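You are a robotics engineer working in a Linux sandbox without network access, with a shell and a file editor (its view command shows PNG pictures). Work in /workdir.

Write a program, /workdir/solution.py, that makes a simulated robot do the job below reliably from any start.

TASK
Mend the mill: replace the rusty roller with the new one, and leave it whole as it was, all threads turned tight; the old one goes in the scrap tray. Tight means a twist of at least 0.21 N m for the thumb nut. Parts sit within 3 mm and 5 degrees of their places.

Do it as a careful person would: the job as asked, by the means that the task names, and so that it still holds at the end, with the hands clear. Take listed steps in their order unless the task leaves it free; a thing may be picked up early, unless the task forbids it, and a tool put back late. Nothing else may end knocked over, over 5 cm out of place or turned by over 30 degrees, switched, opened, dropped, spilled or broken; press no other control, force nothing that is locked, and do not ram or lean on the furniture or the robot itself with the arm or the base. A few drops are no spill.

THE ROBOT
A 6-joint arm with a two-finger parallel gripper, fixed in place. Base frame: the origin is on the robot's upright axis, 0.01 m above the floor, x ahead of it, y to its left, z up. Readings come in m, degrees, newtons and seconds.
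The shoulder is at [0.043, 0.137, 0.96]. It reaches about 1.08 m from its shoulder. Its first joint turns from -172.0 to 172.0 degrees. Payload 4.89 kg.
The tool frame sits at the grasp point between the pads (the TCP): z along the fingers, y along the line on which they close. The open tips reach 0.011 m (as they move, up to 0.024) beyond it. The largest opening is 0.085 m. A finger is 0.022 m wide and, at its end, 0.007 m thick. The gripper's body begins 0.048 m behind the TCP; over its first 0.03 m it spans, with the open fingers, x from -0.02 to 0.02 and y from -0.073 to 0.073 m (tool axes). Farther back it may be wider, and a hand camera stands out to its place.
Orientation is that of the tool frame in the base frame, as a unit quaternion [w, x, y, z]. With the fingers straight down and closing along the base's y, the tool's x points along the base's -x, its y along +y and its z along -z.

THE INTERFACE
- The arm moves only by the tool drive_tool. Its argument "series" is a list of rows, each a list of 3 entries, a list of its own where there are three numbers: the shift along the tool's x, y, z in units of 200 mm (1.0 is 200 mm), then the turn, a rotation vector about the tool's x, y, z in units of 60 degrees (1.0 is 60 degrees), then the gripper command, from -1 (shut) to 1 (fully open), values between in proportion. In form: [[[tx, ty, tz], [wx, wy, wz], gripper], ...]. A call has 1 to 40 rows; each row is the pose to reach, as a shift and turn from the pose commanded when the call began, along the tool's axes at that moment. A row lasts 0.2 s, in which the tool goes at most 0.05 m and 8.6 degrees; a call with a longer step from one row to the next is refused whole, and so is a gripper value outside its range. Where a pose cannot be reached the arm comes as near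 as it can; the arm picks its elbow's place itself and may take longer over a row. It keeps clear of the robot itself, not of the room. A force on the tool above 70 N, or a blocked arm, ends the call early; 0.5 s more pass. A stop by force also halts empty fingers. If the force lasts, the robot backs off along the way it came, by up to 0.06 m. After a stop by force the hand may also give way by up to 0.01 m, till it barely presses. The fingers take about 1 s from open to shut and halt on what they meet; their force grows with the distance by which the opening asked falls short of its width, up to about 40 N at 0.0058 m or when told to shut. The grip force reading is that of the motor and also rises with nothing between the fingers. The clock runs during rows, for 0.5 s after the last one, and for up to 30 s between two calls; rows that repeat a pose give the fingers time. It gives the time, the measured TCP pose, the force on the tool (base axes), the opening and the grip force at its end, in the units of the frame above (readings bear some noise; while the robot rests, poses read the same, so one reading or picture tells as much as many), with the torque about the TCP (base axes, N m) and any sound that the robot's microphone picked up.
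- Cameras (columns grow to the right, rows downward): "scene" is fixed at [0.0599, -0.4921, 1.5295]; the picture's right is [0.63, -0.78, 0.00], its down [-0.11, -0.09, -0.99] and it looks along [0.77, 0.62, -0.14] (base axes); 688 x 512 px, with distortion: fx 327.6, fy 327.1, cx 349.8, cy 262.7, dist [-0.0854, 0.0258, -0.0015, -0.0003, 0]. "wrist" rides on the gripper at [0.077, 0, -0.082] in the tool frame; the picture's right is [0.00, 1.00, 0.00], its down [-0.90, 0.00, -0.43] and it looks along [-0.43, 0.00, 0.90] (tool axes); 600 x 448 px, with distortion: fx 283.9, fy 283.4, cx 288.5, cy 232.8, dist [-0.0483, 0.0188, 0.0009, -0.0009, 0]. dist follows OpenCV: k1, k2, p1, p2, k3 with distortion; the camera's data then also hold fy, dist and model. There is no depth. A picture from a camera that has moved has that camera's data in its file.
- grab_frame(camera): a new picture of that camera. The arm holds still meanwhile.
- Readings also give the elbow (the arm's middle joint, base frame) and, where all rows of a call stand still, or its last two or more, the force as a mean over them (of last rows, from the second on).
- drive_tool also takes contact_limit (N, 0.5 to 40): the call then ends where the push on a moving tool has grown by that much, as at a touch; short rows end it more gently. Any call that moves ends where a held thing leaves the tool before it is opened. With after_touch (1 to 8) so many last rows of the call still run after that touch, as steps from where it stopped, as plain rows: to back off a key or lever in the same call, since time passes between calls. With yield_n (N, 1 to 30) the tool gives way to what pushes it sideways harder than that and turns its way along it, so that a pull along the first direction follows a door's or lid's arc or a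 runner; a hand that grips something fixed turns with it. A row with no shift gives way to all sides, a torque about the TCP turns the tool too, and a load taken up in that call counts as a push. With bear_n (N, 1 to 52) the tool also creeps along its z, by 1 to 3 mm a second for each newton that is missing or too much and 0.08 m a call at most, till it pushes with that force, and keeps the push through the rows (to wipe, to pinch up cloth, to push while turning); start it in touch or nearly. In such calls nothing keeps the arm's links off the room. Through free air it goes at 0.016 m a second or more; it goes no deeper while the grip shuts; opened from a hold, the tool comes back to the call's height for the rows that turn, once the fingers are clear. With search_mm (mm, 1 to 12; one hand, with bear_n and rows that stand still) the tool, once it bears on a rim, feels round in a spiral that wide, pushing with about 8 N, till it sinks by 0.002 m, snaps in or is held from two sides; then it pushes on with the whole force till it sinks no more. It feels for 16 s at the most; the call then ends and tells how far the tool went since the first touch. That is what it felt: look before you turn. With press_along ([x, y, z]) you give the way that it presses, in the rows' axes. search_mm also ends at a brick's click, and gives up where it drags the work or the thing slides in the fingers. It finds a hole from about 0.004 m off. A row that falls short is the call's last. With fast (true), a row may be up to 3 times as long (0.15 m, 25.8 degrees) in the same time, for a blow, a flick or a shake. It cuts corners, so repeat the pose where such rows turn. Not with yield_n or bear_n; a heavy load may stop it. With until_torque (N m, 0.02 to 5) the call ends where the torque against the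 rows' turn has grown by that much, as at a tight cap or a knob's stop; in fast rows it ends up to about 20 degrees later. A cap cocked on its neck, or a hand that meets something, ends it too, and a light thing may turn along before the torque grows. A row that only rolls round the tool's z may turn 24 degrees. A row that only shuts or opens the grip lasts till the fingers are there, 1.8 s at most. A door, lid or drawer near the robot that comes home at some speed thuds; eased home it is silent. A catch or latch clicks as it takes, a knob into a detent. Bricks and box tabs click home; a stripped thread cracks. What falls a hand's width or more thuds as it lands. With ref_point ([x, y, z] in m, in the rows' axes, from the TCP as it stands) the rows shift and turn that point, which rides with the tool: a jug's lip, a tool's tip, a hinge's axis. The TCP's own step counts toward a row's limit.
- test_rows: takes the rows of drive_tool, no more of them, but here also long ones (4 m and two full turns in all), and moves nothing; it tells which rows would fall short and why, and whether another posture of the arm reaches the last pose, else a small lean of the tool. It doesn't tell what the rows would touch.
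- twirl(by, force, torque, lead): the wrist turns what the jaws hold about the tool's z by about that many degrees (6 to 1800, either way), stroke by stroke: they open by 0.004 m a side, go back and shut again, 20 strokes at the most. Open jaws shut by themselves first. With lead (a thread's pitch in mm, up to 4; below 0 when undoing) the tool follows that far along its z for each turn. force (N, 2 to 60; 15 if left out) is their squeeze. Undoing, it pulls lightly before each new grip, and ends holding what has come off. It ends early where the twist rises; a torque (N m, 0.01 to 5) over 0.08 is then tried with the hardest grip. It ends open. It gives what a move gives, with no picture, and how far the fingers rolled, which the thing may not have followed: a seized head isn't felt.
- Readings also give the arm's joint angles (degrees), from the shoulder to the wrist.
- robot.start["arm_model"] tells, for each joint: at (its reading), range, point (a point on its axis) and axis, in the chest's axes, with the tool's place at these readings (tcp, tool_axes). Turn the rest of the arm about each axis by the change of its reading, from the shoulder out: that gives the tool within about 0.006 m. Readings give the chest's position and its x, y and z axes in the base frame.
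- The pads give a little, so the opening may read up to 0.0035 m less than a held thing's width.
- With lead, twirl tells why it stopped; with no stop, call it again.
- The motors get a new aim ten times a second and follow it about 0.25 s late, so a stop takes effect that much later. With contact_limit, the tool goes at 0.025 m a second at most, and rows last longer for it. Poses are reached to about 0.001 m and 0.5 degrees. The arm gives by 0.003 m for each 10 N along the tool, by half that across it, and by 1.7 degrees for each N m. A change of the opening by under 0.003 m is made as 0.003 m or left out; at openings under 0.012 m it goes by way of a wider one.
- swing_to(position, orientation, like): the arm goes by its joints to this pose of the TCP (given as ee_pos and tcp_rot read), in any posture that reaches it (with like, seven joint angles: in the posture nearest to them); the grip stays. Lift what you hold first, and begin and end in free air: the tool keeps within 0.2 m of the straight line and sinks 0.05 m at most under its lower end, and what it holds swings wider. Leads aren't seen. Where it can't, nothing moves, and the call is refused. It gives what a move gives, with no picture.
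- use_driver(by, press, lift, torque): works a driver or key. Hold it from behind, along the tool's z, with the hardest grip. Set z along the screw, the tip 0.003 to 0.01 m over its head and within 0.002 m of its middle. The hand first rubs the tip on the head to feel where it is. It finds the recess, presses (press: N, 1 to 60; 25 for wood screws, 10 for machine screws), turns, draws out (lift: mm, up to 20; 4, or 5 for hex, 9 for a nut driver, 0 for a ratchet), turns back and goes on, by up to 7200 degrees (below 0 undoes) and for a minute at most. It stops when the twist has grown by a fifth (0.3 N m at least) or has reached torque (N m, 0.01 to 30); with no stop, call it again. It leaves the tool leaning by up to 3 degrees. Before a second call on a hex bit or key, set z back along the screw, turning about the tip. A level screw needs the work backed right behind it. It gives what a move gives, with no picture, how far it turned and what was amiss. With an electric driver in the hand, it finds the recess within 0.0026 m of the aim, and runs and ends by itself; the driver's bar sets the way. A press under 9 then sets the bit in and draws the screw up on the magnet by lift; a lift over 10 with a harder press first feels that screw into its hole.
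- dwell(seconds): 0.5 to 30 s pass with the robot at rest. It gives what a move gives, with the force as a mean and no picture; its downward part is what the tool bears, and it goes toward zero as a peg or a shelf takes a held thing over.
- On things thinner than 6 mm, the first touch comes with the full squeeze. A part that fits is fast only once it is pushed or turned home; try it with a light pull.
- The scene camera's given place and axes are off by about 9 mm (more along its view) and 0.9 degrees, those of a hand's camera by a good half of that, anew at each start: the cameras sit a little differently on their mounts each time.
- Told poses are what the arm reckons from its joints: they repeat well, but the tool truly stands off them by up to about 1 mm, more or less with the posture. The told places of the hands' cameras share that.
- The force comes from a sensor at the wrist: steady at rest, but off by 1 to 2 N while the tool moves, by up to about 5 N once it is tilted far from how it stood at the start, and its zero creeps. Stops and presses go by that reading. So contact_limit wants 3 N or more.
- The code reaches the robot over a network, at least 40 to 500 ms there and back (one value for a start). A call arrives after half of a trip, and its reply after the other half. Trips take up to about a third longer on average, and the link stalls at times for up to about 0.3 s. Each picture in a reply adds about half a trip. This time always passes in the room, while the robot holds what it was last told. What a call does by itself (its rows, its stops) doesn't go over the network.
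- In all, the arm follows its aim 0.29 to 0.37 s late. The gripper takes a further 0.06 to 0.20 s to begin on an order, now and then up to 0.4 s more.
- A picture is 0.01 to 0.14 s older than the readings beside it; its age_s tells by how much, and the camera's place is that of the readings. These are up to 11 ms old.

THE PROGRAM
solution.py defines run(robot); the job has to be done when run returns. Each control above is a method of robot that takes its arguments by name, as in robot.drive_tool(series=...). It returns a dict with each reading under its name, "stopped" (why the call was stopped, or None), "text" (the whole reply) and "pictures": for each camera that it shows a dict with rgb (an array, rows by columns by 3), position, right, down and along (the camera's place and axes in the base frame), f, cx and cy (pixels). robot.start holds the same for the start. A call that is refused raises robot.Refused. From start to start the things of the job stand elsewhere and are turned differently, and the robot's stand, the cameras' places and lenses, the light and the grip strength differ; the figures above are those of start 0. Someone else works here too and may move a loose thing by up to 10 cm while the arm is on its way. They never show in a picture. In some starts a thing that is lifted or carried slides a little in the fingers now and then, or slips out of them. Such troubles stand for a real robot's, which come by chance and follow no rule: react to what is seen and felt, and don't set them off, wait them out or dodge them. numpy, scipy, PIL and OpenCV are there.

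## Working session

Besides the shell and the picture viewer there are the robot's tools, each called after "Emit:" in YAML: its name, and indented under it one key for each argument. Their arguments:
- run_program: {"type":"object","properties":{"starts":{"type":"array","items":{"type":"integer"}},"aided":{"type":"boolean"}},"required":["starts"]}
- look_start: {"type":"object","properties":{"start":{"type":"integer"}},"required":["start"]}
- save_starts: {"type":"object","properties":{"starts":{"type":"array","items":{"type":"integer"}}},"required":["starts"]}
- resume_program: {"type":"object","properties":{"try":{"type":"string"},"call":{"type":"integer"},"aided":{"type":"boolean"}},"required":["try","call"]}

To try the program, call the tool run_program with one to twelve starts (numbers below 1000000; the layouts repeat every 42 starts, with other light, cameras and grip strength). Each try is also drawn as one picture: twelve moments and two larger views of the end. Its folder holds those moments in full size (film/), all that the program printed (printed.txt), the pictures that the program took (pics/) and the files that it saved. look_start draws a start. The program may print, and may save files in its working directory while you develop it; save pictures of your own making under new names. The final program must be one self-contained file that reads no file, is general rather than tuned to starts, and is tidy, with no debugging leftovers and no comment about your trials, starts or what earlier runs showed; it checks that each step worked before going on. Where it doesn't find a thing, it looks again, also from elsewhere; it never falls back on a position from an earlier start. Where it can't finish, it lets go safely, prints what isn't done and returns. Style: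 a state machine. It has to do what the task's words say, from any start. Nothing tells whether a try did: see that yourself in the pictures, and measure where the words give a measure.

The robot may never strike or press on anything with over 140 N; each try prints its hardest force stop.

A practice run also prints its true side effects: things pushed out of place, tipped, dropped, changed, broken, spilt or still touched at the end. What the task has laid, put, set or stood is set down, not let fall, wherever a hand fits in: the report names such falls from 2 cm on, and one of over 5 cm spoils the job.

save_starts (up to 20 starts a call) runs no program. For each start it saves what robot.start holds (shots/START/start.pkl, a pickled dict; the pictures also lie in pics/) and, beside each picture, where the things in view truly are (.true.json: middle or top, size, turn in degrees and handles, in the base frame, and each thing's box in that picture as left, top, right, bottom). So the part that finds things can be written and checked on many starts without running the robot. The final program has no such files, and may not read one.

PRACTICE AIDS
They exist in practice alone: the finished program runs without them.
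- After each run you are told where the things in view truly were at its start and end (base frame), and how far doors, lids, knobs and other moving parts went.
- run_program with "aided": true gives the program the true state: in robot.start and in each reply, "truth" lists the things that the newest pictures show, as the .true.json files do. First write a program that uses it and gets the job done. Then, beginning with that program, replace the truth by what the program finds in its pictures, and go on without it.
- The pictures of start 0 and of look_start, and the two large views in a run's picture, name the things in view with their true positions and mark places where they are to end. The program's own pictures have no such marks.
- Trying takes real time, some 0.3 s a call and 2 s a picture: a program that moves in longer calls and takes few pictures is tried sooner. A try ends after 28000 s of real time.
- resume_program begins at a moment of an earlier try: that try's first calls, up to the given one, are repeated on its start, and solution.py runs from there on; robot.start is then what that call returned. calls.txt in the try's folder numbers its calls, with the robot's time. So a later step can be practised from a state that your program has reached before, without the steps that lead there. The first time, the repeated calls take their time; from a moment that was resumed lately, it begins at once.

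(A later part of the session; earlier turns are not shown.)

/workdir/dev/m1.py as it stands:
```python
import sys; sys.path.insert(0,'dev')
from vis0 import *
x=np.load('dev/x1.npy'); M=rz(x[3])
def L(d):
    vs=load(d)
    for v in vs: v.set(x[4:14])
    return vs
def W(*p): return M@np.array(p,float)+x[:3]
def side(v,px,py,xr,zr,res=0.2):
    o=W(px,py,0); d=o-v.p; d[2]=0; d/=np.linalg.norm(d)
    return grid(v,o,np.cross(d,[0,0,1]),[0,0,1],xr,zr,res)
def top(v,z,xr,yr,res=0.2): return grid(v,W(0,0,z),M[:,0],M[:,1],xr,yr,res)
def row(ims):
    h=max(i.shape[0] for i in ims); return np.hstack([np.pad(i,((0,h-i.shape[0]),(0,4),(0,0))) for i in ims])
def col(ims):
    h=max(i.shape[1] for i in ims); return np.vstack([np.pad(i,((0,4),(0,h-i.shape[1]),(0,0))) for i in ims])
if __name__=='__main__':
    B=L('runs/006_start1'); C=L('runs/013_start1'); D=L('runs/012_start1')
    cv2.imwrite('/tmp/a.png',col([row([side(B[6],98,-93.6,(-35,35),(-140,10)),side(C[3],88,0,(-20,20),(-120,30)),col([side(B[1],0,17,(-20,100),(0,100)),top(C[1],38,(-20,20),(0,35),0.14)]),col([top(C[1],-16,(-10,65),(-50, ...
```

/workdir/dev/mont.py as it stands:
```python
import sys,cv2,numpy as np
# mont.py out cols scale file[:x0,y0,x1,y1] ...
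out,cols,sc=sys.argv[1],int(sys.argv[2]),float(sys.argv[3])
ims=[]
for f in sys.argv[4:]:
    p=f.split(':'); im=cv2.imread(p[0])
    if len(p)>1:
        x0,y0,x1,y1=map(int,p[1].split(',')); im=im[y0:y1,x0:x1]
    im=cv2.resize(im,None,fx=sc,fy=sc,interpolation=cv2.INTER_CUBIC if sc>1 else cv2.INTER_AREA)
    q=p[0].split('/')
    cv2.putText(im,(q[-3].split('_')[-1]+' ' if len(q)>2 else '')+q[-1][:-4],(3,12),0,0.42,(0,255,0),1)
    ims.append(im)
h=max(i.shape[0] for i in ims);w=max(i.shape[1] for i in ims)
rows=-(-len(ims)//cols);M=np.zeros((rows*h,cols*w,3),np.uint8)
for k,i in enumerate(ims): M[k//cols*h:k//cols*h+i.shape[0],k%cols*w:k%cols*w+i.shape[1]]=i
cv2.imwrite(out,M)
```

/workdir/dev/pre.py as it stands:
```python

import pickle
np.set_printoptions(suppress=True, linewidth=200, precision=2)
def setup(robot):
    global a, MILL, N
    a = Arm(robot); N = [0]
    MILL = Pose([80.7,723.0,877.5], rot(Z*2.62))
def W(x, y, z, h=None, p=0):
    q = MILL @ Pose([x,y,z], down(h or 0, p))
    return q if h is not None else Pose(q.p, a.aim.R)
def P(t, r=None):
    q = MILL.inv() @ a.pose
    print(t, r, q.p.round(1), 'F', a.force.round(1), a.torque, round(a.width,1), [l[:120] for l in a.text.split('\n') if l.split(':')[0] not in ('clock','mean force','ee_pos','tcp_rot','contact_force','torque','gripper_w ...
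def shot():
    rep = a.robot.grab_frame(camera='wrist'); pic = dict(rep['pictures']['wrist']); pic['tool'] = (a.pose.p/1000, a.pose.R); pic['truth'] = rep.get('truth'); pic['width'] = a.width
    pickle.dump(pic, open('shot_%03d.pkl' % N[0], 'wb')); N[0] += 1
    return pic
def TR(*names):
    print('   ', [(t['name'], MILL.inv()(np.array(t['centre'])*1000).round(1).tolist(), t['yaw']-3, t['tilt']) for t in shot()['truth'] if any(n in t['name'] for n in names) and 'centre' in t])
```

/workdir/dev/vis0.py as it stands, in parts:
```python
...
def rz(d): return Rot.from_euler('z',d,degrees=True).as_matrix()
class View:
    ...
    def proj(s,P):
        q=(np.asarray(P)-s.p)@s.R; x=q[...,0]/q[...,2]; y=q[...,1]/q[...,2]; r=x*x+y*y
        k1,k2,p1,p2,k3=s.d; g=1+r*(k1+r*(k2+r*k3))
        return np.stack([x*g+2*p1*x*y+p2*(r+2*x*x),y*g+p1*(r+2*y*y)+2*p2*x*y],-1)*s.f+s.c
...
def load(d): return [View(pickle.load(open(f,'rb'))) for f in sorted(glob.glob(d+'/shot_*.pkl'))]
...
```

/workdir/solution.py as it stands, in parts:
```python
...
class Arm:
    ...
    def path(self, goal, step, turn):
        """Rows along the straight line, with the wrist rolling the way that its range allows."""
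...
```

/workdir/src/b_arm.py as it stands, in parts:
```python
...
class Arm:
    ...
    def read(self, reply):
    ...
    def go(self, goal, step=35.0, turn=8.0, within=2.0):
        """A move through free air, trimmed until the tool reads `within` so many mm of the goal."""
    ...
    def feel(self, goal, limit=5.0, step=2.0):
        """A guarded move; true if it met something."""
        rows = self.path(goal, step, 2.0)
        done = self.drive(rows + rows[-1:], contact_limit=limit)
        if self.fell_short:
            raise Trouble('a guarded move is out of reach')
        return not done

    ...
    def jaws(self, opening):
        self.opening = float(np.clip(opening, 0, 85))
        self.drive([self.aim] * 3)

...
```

Emit:
resume_program:
  try: "013_start1"
  call: 180
  aided: true

```text
start 1: the program ran to its end; ended at 792 s after 51 calls; force stops 0; side effects: none; picture: runs/014_start1/film.png
truly, at the start (base frame, m): drive roller middle [0.08, 0.74, 0.836], turned 18.0 degrees; roller middle [0.047, 0.704, 0.825], turned 3.0 degrees; roller middle [0.183, 0.634, 0.81], turned -136.0 degrees; bridge plate middle [0.08, 0.723, 0.877], turned 3.0 degrees; bronze bush middle [0.047, 0.704, 0.882], turned 3.0 degrees; bronze bush middle [0.115, 0.708, 0.882], turned 3.0 degrees; mill crank middle [0.092, 0.701, 0.931], turned -72.0 degrees; thumb nut middle [-0.008, 0.719, 0.89], turned 3.0 degrees; thumb nut middle [0.168, 0.727, 0.89], turned 3.0 degrees; rusty roller middle [0.115, 0.708, 0.825], turned 3.0 degrees; scrap tray top [0.422, 0.75, 0.746], turned 5.0 degrees
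truly, at the end (base frame, m): drive roller middle [0.079, 0.741, 0.836], turned 19.0 degrees; roller middle [0.047, 0.705, 0.825], turned 3.0 degrees; roller middle [0.118, 0.706, 0.826], turned -134.0 degrees; bridge plate middle [0.079, 0.724, 0.892], turned 3.0 degrees; bronze bush middle [0.078, 0.741, 0.897], turned 2.0 degrees; bronze bush middle [0.046, 0.705, 0.894], turned 3.0 degrees; bronze bush middle [0.113, 0.709, 0.903], turned 4.0 degrees; mill crank middle [-0.095, 0.635, 0.772], turned -73.0 degrees; thumb nut middle [-0.091, 0.766, 0.749], turned 141.0 degrees; thumb nut middle [0.247, 0.822, 0.749], turned 161.0 degrees; rusty roller middle [0.177, 0.827, 0.81], turned 3.0 degrees; scrap tray top [0.422, 0.75, 0.746], turned 5.0 degrees; leaflet middle [-0.159, 0.953, 0.875], turned -12.0 degrees; scrap tray middle [0.422, 0.75, 0.757], turned 5.0 degrees
.2  0.8 -0.1] [-0.13 -0.05  0.01] 31.5 []
grip None [ 97.7 -92.8   2.1] F [-0.2  0.3 -0.1] [-0.07 -0.06  0.01] 12.0 []
    [('drive roller', [0.1, 17.0, -41.5], 15.0, 0), ('roller', [-34.5, -17.4, -52.5], 0.0, 0), ('roller', [98.1, -93.6, -9.5], -139.0, 0), ('rusty roller', [101.0, 99.5, -67.5], 0.0, 0)]
    [('drive roller', [0.1, 17.0, -41.5], 15.0, 0), ('roller', [-34.5, -17.4, -52.5], 0.0, 0), ('roller', [34.5, -17.6, -24.5], -135.0, 0), ('rusty roller', [101.0, 99.5, -67.5], 0.0, 0)]
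in False [ 33.5 -16.6  38. ] F [ 0.1 -0.3 -6.1] [0.02 0.   0.02] 12.0 []
in False [ 33.7 -16.8  33.8] F [ 0.4 -0.7 -5.9] [0.07 0.03 0.01] 12.0 []
in False [ 33.8 -16.8  31.8] F [-0.7 -0.8 -2.6] [ 0.04 -0.1   0.  ] 12.0 []
in False [ 34.2 -17.1  31.4] F [ 0.5 -2.7  3. ] [ 0.01 -0.09  0.02] 12.0 []
in False [ 34.4 -17.2  31.4] F [-0.1 -3.   9.9] [-0.04 -0.04  0.03] 12.0 []
in False [ 34.4 -17.2  31.3] F [ 1.1 -4.1 17.9] [-0.09 -0.07  0.01] 12.0 []
in False [ 34.9 -17.2  30.5] F [ 1.8 -5.9 25.7] [-0.18  0.06  0.04] 12.0 []
in False [ 35.3 -17.3  30.4] F [ 1.9 -7.2 32.3] [-0.23  0.12  0.05] 12.0 []
    [('drive roller', [0.1, 17.0, -41.5], 15.0, 1), ('roller', [-34.5, -17.4, -52.5], 0.0, 0), ('roller', [34.6, -16.6, -38.5], -135.0, 2), ('rusty roller', [101.0, 99.5, -67.5], 0.0, 0)]
    [('drive roller', [-1.9, 18.1, -41.5], 15.0, 1), ('roller', [-34.5, -17.4, -52.5], 0.0, 0), ('roller', [35.5, -18.6, -51.5], -137.0, 3), ('rusty roller', [101.0, 99.5, -67.5], 0.0, 0)]
    [('bridge plate', [-0.7, 0.0, 48.5], -1.0, 1)]
in False [-16.6   0.6  55.9] F [ 0.4 -0.6 -5.1] [0.06 0.11 0.01] 57.9 []
in False [-16.5   0.7  46. ] F [-0.4  0.2 -4.9] [-0.05 -0.01  0.02] 57.9 []
in False [-16.4   0.4  39.6] F [ 0.2 -0.6 -5. ] [0.06 0.07 0.02] 57.9 []
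in False [-16.7   0.8  36.2] F [-0.6 -0.1  0.6] [-0.11 -0.25  0.02] 57.9 []
in False [-16.3   0.5  31.5] F [-0.3 -1.1  4.5] [-0.08 -0.26  0.04] 57.9 []
in False [-16.6   0.9  30.2] F [-0.2 -1.9 13.9] [-0.33 -0.1   0.08] 57.9 []
in False [-16.5   0.9  28.4] F [-1.   0.1 20.8] [-0.4  -0.07  0.  ] 57.9 []
in False [-16.6   1.1  26.8] F [-1.2 -0.9 25.4] [-0.34 -0.04  0.03] 58.5 []
    [('drive roller', [-0.9, 18.1, -41.5], 16.0, 0), ('roller', [-34.5, -16.4, -52.5], 0.0, 0), ('roller', [36.5, -18.7, -51.5], -137.0, 3), ('bridge plate', [-1.7, 1.1, 14.5], 0.0, 9), ('bronze bush', [-1.9, 18.1, 19.5], -1.0, 4), ('bronze bush', [-35.5, -16.4, 16.5], 0.0, 6), ('bronze bush', [31.6, -15.5, 25.5], 1.0, 10), ('rusty roller', [101.0, 99.5, -67.5], 0.0, 0)]
```

```bash
cd /workdir; head -13 runs/014_start1/printed.txt | cut -c1-240; tail -1 runs/014_start1/calls.txt
```

```text
down False [ 97.7 -92.8   2.1] F [-0.2  0.8 -0.1] [-0.13 -0.05  0.01] 31.5 []
grip None [ 97.7 -92.8   2.1] F [-0.2  0.3 -0.1] [-0.07 -0.06  0.01] 12.0 []
    [('drive roller', [0.1, 17.0, -41.5], 15.0, 0), ('roller', [-34.5, -17.4, -52.5], 0.0, 0), ('roller', [98.1, -93.6, -9.5], -139.0, 0), ('rusty roller', [101.0, 99.5, -67.5], 0.0, 0)]
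    [('drive roller', [0.1, 17.0, -41.5], 15.0, 0), ('roller', [-34.5, -17.4, -52.5], 0.0, 0), ('roller', [34.5, -17.6, -24.5], -135.0, 0), ('rusty roller', [101.0, 99.5, -67.5], 0.0, 0)]
in False [ 33.5 -16.6  38. ] F [ 0.1 -0.3 -6.1] [0.02 0.   0.02] 12.0 []
in False [ 33.7 -16.8  33.8] F [ 0.4 -0.7 -5.9] [0.07 0.03 0.01] 12.0 []
in False [ 33.8 -16.8  31.8] F [-0.7 -0.8 -2.6] [ 0.04 -0.1   0.  ] 12.0 []
in False [ 34.2 -17.1  31.4] F [ 0.5 -2.7  3. ] [ 0.01 -0.09  0.02] 12.0 []
in False [ 34.4 -17.2  31.4] F [-0.1 -3.   9.9] [-0.04 -0.04  0.03] 12.0 []
in False [ 34.4 -17.2  31.3] F [ 1.1 -4.1 17.9] [-0.09 -0.07  0.01] 12.0 []
in False [ 34.9 -17.2  30.5] F [ 1.8 -5.9 25.7] [-0.18  0.06  0.04] 12.0 []
in False [ 35.3 -17.3  30.4] F [ 1.9 -7.2 32.3] [-0.23  0.12  0.05] 12.0 []
    [('drive roller', [0.1, 17.0, -41.5], 15.0, 1), ('roller', [-34.5, -17.4, -52.5], 0.0, 0), ('roller', [34.6, -16.6, -38.5], -135.0, 2), ('rusty roller', [101.0, 99.5, -67.5], 0.0, 0)]
231 792.4 s grab_frame
```

```bash
cd /workdir; cat > dev/ex8.py <<'E'

def run(robot):
    setup(robot)
    a.opening = 32; a.go(W(98,-93.6,90,135)); a.go(W(98,-93.6,40), within=0.5)
    a.feel(W(98,-93.6,2))
    a.jaws(0); a.go(W(98,-93.6,60))
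    a.go(W(45,-28,55,124+6)); a.go(W(34,-17,45), within=0.5)
    r = a.feel(W(34,-17,10), limit=10, step=1); P('in', r)
    a.jaws(30); a.aim = a.pose; a.go(W(34,-17,90)); TR('roller')
    a.opening = 75; a.go(W(-67,-140,90,0)); a.go(W(-67,-140,-95)); a.feel(W(-67,-140,-113)); a.jaws(0); a.go(W(-67,-140,80)); a.go(W(-17,0,80)); a.go(W(-17,0,65), within=0.5)
    r = a.feel(W(-17,0,8), limit=10, step=1); P('in', r)
    a.jaws(75); a.aim = a.pose; a.go(W(-17,0,100)); TR('bridge','bush','roller')
    a.opening = 45; a.go(W(-169.6,50.8,100,90)); a.go(W(-169.6,50.8,-90,90), within=0.5); a.feel(W(-169.6,50.8,-110)); a.jaws(0); a.go(W(-169.6,50.8,80)); TR('nut')
    a.go(W(-88,0,80));  a.go(W(-88,0,52), within=0.5); TR('nut'); P('nut', a.feel(W(-88,0,30), limit=4, step=1)); TR('nut')
    for k in range(6):
        a.read(robot.twirl(by=1800, force=20, lead=1.25, torque=0.3)); a.aim = a.pose; P('twirl'); TR('nut')
        if 'stopped' in a.text: break
E
cat src/a_head.py src/b_arm.py dev/pre.py dev/ex8.py > solution.py
```

```text
(no output)
```

Emit:
resume_program:
  try: "013_start1"
  call: 180
  aided: true

```text
start 1: the program ran to its end; ended at 799 s after 48 calls; force stops 0; side effects: none; picture: runs/015_start1/film.png
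truly, at the start (base frame, m): drive roller middle [0.08, 0.74, 0.836], turned 18.0 degrees; roller middle [0.047, 0.704, 0.825], turned 3.0 degrees; roller middle [0.183, 0.634, 0.81], turned -136.0 degrees; bridge plate middle [0.08, 0.723, 0.877], turned 3.0 degrees; bronze bush middle [0.047, 0.704, 0.882], turned 3.0 degrees; bronze bush middle [0.115, 0.708, 0.882], turned 3.0 degrees; mill crank middle [0.092, 0.701, 0.931], turned -72.0 degrees; thumb nut middle [-0.008, 0.719, 0.89], turned 3.0 degrees; thumb nut middle [0.168, 0.727, 0.89], turned 3.0 degrees; rusty roller middle [0.115, 0.708, 0.825], turned 3.0 degrees; scrap tray top [0.422, 0.75, 0.746], turned 5.0 degrees
truly, at the end (base frame, m): drive roller middle [0.08, 0.74, 0.836], turned 18.0 degrees; roller middle [0.047, 0.704, 0.825], turned 3.0 degrees; roller middle [0.116, 0.707, 0.825], turned -141.0 degrees; bridge plate middle [0.08, 0.723, 0.877], turned 3.0 degrees; bronze bush middle [0.08, 0.74, 0.882], turned 3.0 degrees; bronze bush middle [0.047, 0.704, 0.882], turned 3.0 degrees; bronze bush middle [0.115, 0.708, 0.882], turned 3.0 degrees; mill crank middle [-0.095, 0.635, 0.772], turned -73.0 degrees; thumb nut middle [-0.151, 0.813, 0.749], turned 142.0 degrees; thumb nut middle [0.247, 0.822, 0.749], turned 161.0 degrees; rusty roller middle [0.177, 0.827, 0.81], turned 3.0 degrees; scrap tray top [0.422, 0.75, 0.746], turned 5.0 degrees; leaflet middle [-0.159, 0.953, 0.875], turned -12.0 degrees
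in True [ 34.3 -16.7  17.3] F [ 0.5 -0.2 -5.4] [0.08 0.02 0.02] 12.0 ["stopped in row 35: the force on the tool changed by as much as was asked; the commanded pose now lies on the row's line,"]
    [('drive roller', [0.1, 17.0, -41.5], 15.0, 0), ('roller', [-34.5, -17.4, -52.5], 0.0, 0), ('roller', [34.5, -17.6, -52.5], -144.0, 0), ('rusty roller', [101.0, 99.5, -67.5], 0.0, 0)]
in True [-16.9  -0.1  16.2] F [ 0.1 -0.4 -1.7] [ 0.07 -0.05  0.05] 57.9 ["stopped in row 16: the force on the tool changed by as much as was asked; the commanded pose now lies on the row's line,"]
    [('drive roller', [0.1, 17.0, -41.5], 15.0, 0), ('roller', [-34.5, -17.4, -52.5], 0.0, 0), ('roller', [34.5, -17.6, -52.5], -144.0, 0), ('bridge plate', [-0.7, 0.0, -0.5], 0.0, 0), ('bronze bush', [0.1, 17.0, 4.5], 0.0, 0), ('bronze bush', [-34.5, -17.4, 4.5], 0.0, 0), ('bronze bush', [33.6, -16.6, 4.5], 0.0, 0), ('rusty roller', [101.0, 99.5, -67.5], 0.0, 0)]
    [('thumb nut', [-227.3, 100.5, -128.5], 139.0, 0), ('thumb nut', [170.7, 91.3, -128.5], 158.0, 0)]
    [('thumb nut', [-227.3, 100.5, -128.5], 139.0, 0), ('thumb nut', [170.7, 91.3, -128.5], 158.0, 0)]
nut True [-88.2   0.3  45.7] F [ 0.2 -0.5  0.7] [0.07 0.   0.03] 0.0 ["stopped in row 10: the force on the tool changed by as much as was asked; the commanded pose now lies on the row's line,"]
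    [('thumb nut', [-227.3, 100.5, -128.5], 139.0, 0), ('thumb nut', [170.7, 91.3, -128.5], 158.0, 0)]
twirl None [-88.2   0.3  45.7] F [ 0.1 -0.8  0.4] [0.07 0.   0.03] 0.0 ['fingers rolled: 0.0', 'strokes: 0', 'stopped: the jaws are shut, and hold nothing']
    [('thumb nut', [-227.3, 100.5, -128.5], 139.0, 0), ('thumb nut', [170.7, 91.3, -128.5], 158.0, 0)]
```

```bash
cd /workdir; tail -1 runs/015_start1/calls.txt
```

```text
228 799.4 s grab_frame
```

```bash
cd /workdir; cat > dev/ex9.py <<'E'

def run(robot):
    setup(robot)
    a.go(W(-88,0,80))
    for (x, y), sx, f in (((-227.3,100.5), -88, 20), ((170.7,91.3), 88, 40)):
        a.opening = 45; a.go(W(x,y,80,90)); a.go(W(x,y,-90,90), within=0.5); a.feel(W(x,y,-110)); a.jaws(0); a.go(W(x,y,80))
        a.go(W(sx,0,80));  a.go(W(sx,0,52), within=0.5); TR('nut'); P('nut', a.feel(W(sx,0,30), limit=4, step=1)); TR('nut')
        for k in range(6):
            a.read(robot.twirl(by=1800, force=f, lead=1.25, torque=0.3)); a.aim = a.pose; P('twirl'); TR('nut')
            if 'stopped' in a.text: break
        a.opening = 45; a.go(W(sx,0,80))
E
cat src/a_head.py src/b_arm.py dev/pre.py dev/ex9.py > solution.py
```

```text
(no output)
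```

Emit:
resume_program:
  try: "015_start1"
  call: 228
  aided: true

```text
start 1: the program crashed; ended at 1005 s after 29 calls; force stops 1, the hardest at 108 N; side effects: mill worn is still touched; picture: runs/016_start1/film.png
truly, at the start (base frame, m): drive roller middle [0.08, 0.74, 0.836], turned 18.0 degrees; roller middle [0.047, 0.704, 0.825], turned 3.0 degrees; roller middle [0.183, 0.634, 0.81], turned -136.0 degrees; bridge plate middle [0.08, 0.723, 0.877], turned 3.0 degrees; bronze bush middle [0.047, 0.704, 0.882], turned 3.0 degrees; bronze bush middle [0.115, 0.708, 0.882], turned 3.0 degrees; mill crank middle [0.092, 0.701, 0.931], turned -72.0 degrees; thumb nut middle [-0.008, 0.719, 0.89], turned 3.0 degrees; thumb nut middle [0.168, 0.727, 0.89], turned 3.0 degrees; rusty roller middle [0.115, 0.708, 0.825], turned 3.0 degrees; scrap tray top [0.422, 0.75, 0.746], turned 5.0 degrees
truly, at the end (base frame, m): drive roller middle [0.08, 0.74, 0.836], turned 18.0 degrees; roller middle [0.047, 0.704, 0.825], turned 3.0 degrees; roller middle [0.116, 0.707, 0.825], turned -141.0 degrees; bridge plate middle [0.08, 0.723, 0.877], turned 3.0 degrees; bronze bush middle [0.08, 0.74, 0.882], turned 3.0 degrees; bronze bush middle [0.047, 0.704, 0.882], turned 3.0 degrees; bronze bush middle [0.115, 0.708, 0.882], turned 3.0 degrees; mill crank middle [-0.095, 0.635, 0.772], turned -73.0 degrees; thumb nut middle [-0.008, 0.719, 0.89], turned 127.0 degrees; thumb nut middle [0.247, 0.822, 0.749], turned 161.0 degrees; rusty roller middle [0.182, 0.829, 0.81], turned 3.0 degrees; scrap tray middle [0.422, 0.75, 0.757], turned 5.0 degrees; leaflet middle [-0.159, 0.953, 0.875], turned -12.0 degrees
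    [('thumb nut', [-87.8, 0.0, 33.5], 140.0, 1), ('thumb nut', [170.7, 91.3, -128.5], 158.0, 0)]
nut True [-88.3  -0.2  38.1] F [-0.5 -0.8  0.5] [ 0.06 -0.15  0.03] 29.7 ["stopped in row 16: the force on the tool changed by as much as was asked; the commanded pose now lies on the row's line,"]
    [('thumb nut', [-88.8, 0.1, 20.5], 140.0, 0), ('thumb nut', [170.7, 91.3, -128.5], 158.0, 0)]
twirl None [-88.5  -0.2  34.8] F [-0.4 -0.4  0.9] [ 0.02 -0.13  0.  ] 44.4 ['fingers rolled: 1060.0', 'strokes: 7']
    [('thumb nut', [-88.8, 0.1, 16.5], 160.0, 0), ('thumb nut', [170.7, 91.3, -128.5], 158.0, 0)]
twirl None [-88.2   0.3  31.4] F [-0.4  0.1 -1. ] [-0.02 -0.06  0.01] 44.4 ['fingers rolled: 900.0', 'strokes: 6']
    [('thumb nut', [-88.8, 0.1, 13.5], -17.0, 0), ('thumb nut', [170.7, 91.3, -128.5], 158.0, 0)]
twirl None [-88.4   0.1  30.4] F [-0.2 -0.6 -0.9] [ 0.08 -0.06  0.03] 44.1 ['fingers rolled: 200.0', 'strokes: 4', 'stopped: the twist at the wrist rose to the torque asked for']
    [('thumb nut', [-88.8, 0.1, 12.5], 124.0, 0), ('thumb nut', [170.7, 91.3, -128.5], 158.0, 0)]
Traceback (most recent call last):
  File "solution.py", line 258, in run
    a.opening = 45; a.go(W(x,y,80,90)); a.go(W(x,y,-90,90), within=0.5); a.feel(W(x,y,-110)); a.jaws(0); a.go(W(x,y,80))
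                                        ~~~~^^^^^^^^^^^^^^^^^^^^^^^^^^^
  File "solution.py", line 208, in go
    raise Trouble('a move ended early: ' + (self.stopped or 'out of reach'))
<run_path>.Trouble: a move ended early: stopped in row 1: the force on the tool passed its limit at 108 N (the readings are from after the stop); the commanded pose is now the measured one
```

```bash
cd /workdir; head -14 runs/016_start1/printed.txt | cut -c1-260; tail -1 runs/016_start1/calls.txt
```

```text
    [('thumb nut', [-87.8, 0.0, 33.5], 140.0, 1), ('thumb nut', [170.7, 91.3, -128.5], 158.0, 0)]
nut True [-88.3  -0.2  38.1] F [-0.5 -0.8  0.5] [ 0.06 -0.15  0.03] 29.7 ["stopped in row 16: the force on the tool changed by as much as was asked; the commanded pose now lies on the row's line,"]
    [('thumb nut', [-88.8, 0.1, 20.5], 140.0, 0), ('thumb nut', [170.7, 91.3, -128.5], 158.0, 0)]
twirl None [-88.5  -0.2  34.8] F [-0.4 -0.4  0.9] [ 0.02 -0.13  0.  ] 44.4 ['fingers rolled: 1060.0', 'strokes: 7']
    [('thumb nut', [-88.8, 0.1, 16.5], 160.0, 0), ('thumb nut', [170.7, 91.3, -128.5], 158.0, 0)]
twirl None [-88.2   0.3  31.4] F [-0.4  0.1 -1. ] [-0.02 -0.06  0.01] 44.4 ['fingers rolled: 900.0', 'strokes: 6']
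    [('thumb nut', [-88.8, 0.1, 13.5], -17.0, 0), ('thumb nut', [170.7, 91.3, -128.5], 158.0, 0)]
twirl None [-88.4   0.1  30.4] F [-0.2 -0.6 -0.9] [ 0.08 -0.06  0.03] 44.1 ['fingers rolled: 200.0', 'strokes: 4', 'stopped: the twist at the wrist rose to the torque asked for']
    [('thumb nut', [-88.8, 0.1, 12.5], 124.0, 0), ('thumb nut', [170.7, 91.3, -128.5], 158.0, 0)]
Traceback (most recent call last):
257 1004.9 s drive_tool
```

```bash
cd /workdir
cat > dev/col.py <<'E'
import sys,json,os; sys.path.insert(0,'dev')
from vis0 import *
out={'y':[],'r':[],'b':[]}
for s in sorted(map(int,os.listdir('shots'))):
    d=pickle.load(open(f'shots/{s}/start.pkl','rb'))
    th=sum([json.load(open(f'shots/{s}/pics/000_{c}.true.json'))['things'] for c in('scene','wrist')],[])
    b=[t for t in th if t['name']=='bridge plate'][0]; v=View(d['pictures']['wrist']); M=rz(b['yaw']); c=np.array(b['centre'])*1000
    hsv=cv2.cvtColor(cv2.blur(v.rgb,(3,3)).astype(np.float32)/255,cv2.COLOR_RGB2HSV)
    for k,ps in(('y',[(-58,8,6),(58,8,6)]),('r',[(-70,-45,-107),(70,-45,-107)]),('b',[(-170,-50,-135),(-60,-150,-135)])):
        for p in ps:
            u=v.proj(c+M@p).round().astype(int)
            if 0<=u[0]<600 and 0<=u[1]<290: out[k].append(hsv[u[1],u[0]])
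for k,o in out.items():
    o=np.array(o); o[:,0]=(o[:,0]+60)%360-60; print(k,len(o)); print(np.percentile(o,[3,15,50,85,97],axis=0).T.round(2))
E
python3 dev/col.py; python3 dev/mont.py /tmp/a.png 5 0.5 $(for s in 2 3 4 7 8 10 11 13 14 15 17 20 21 22 23 24 26 35 40 41; do echo shots/$s/pics/000_wrist.png; done)
```

```text
y 34
[[29.98 38.67 42.71 44.14 47.2 ]
 [ 0.66  0.71  0.75  0.78  0.8 ]
 [ 0.43  0.66  0.77  0.87  0.99]]
r 69
[[2.83 3.57 4.62 5.65 6.11]
 [0.61 0.66 0.69 0.73 0.74]
 [0.39 0.47 0.52 0.61 0.63]]
b 68
[[2.0119e+02 2.0337e+02 2.0659e+02 2.0922e+02 2.1199e+02]
 [1.7000e-01 2.5000e-01 2.9000e-01 3.3000e-01 3.8000e-01]
 [4.5000e-01 4.9000e-01 5.5000e-01 6.5000e-01 7.2000e-01]]
```

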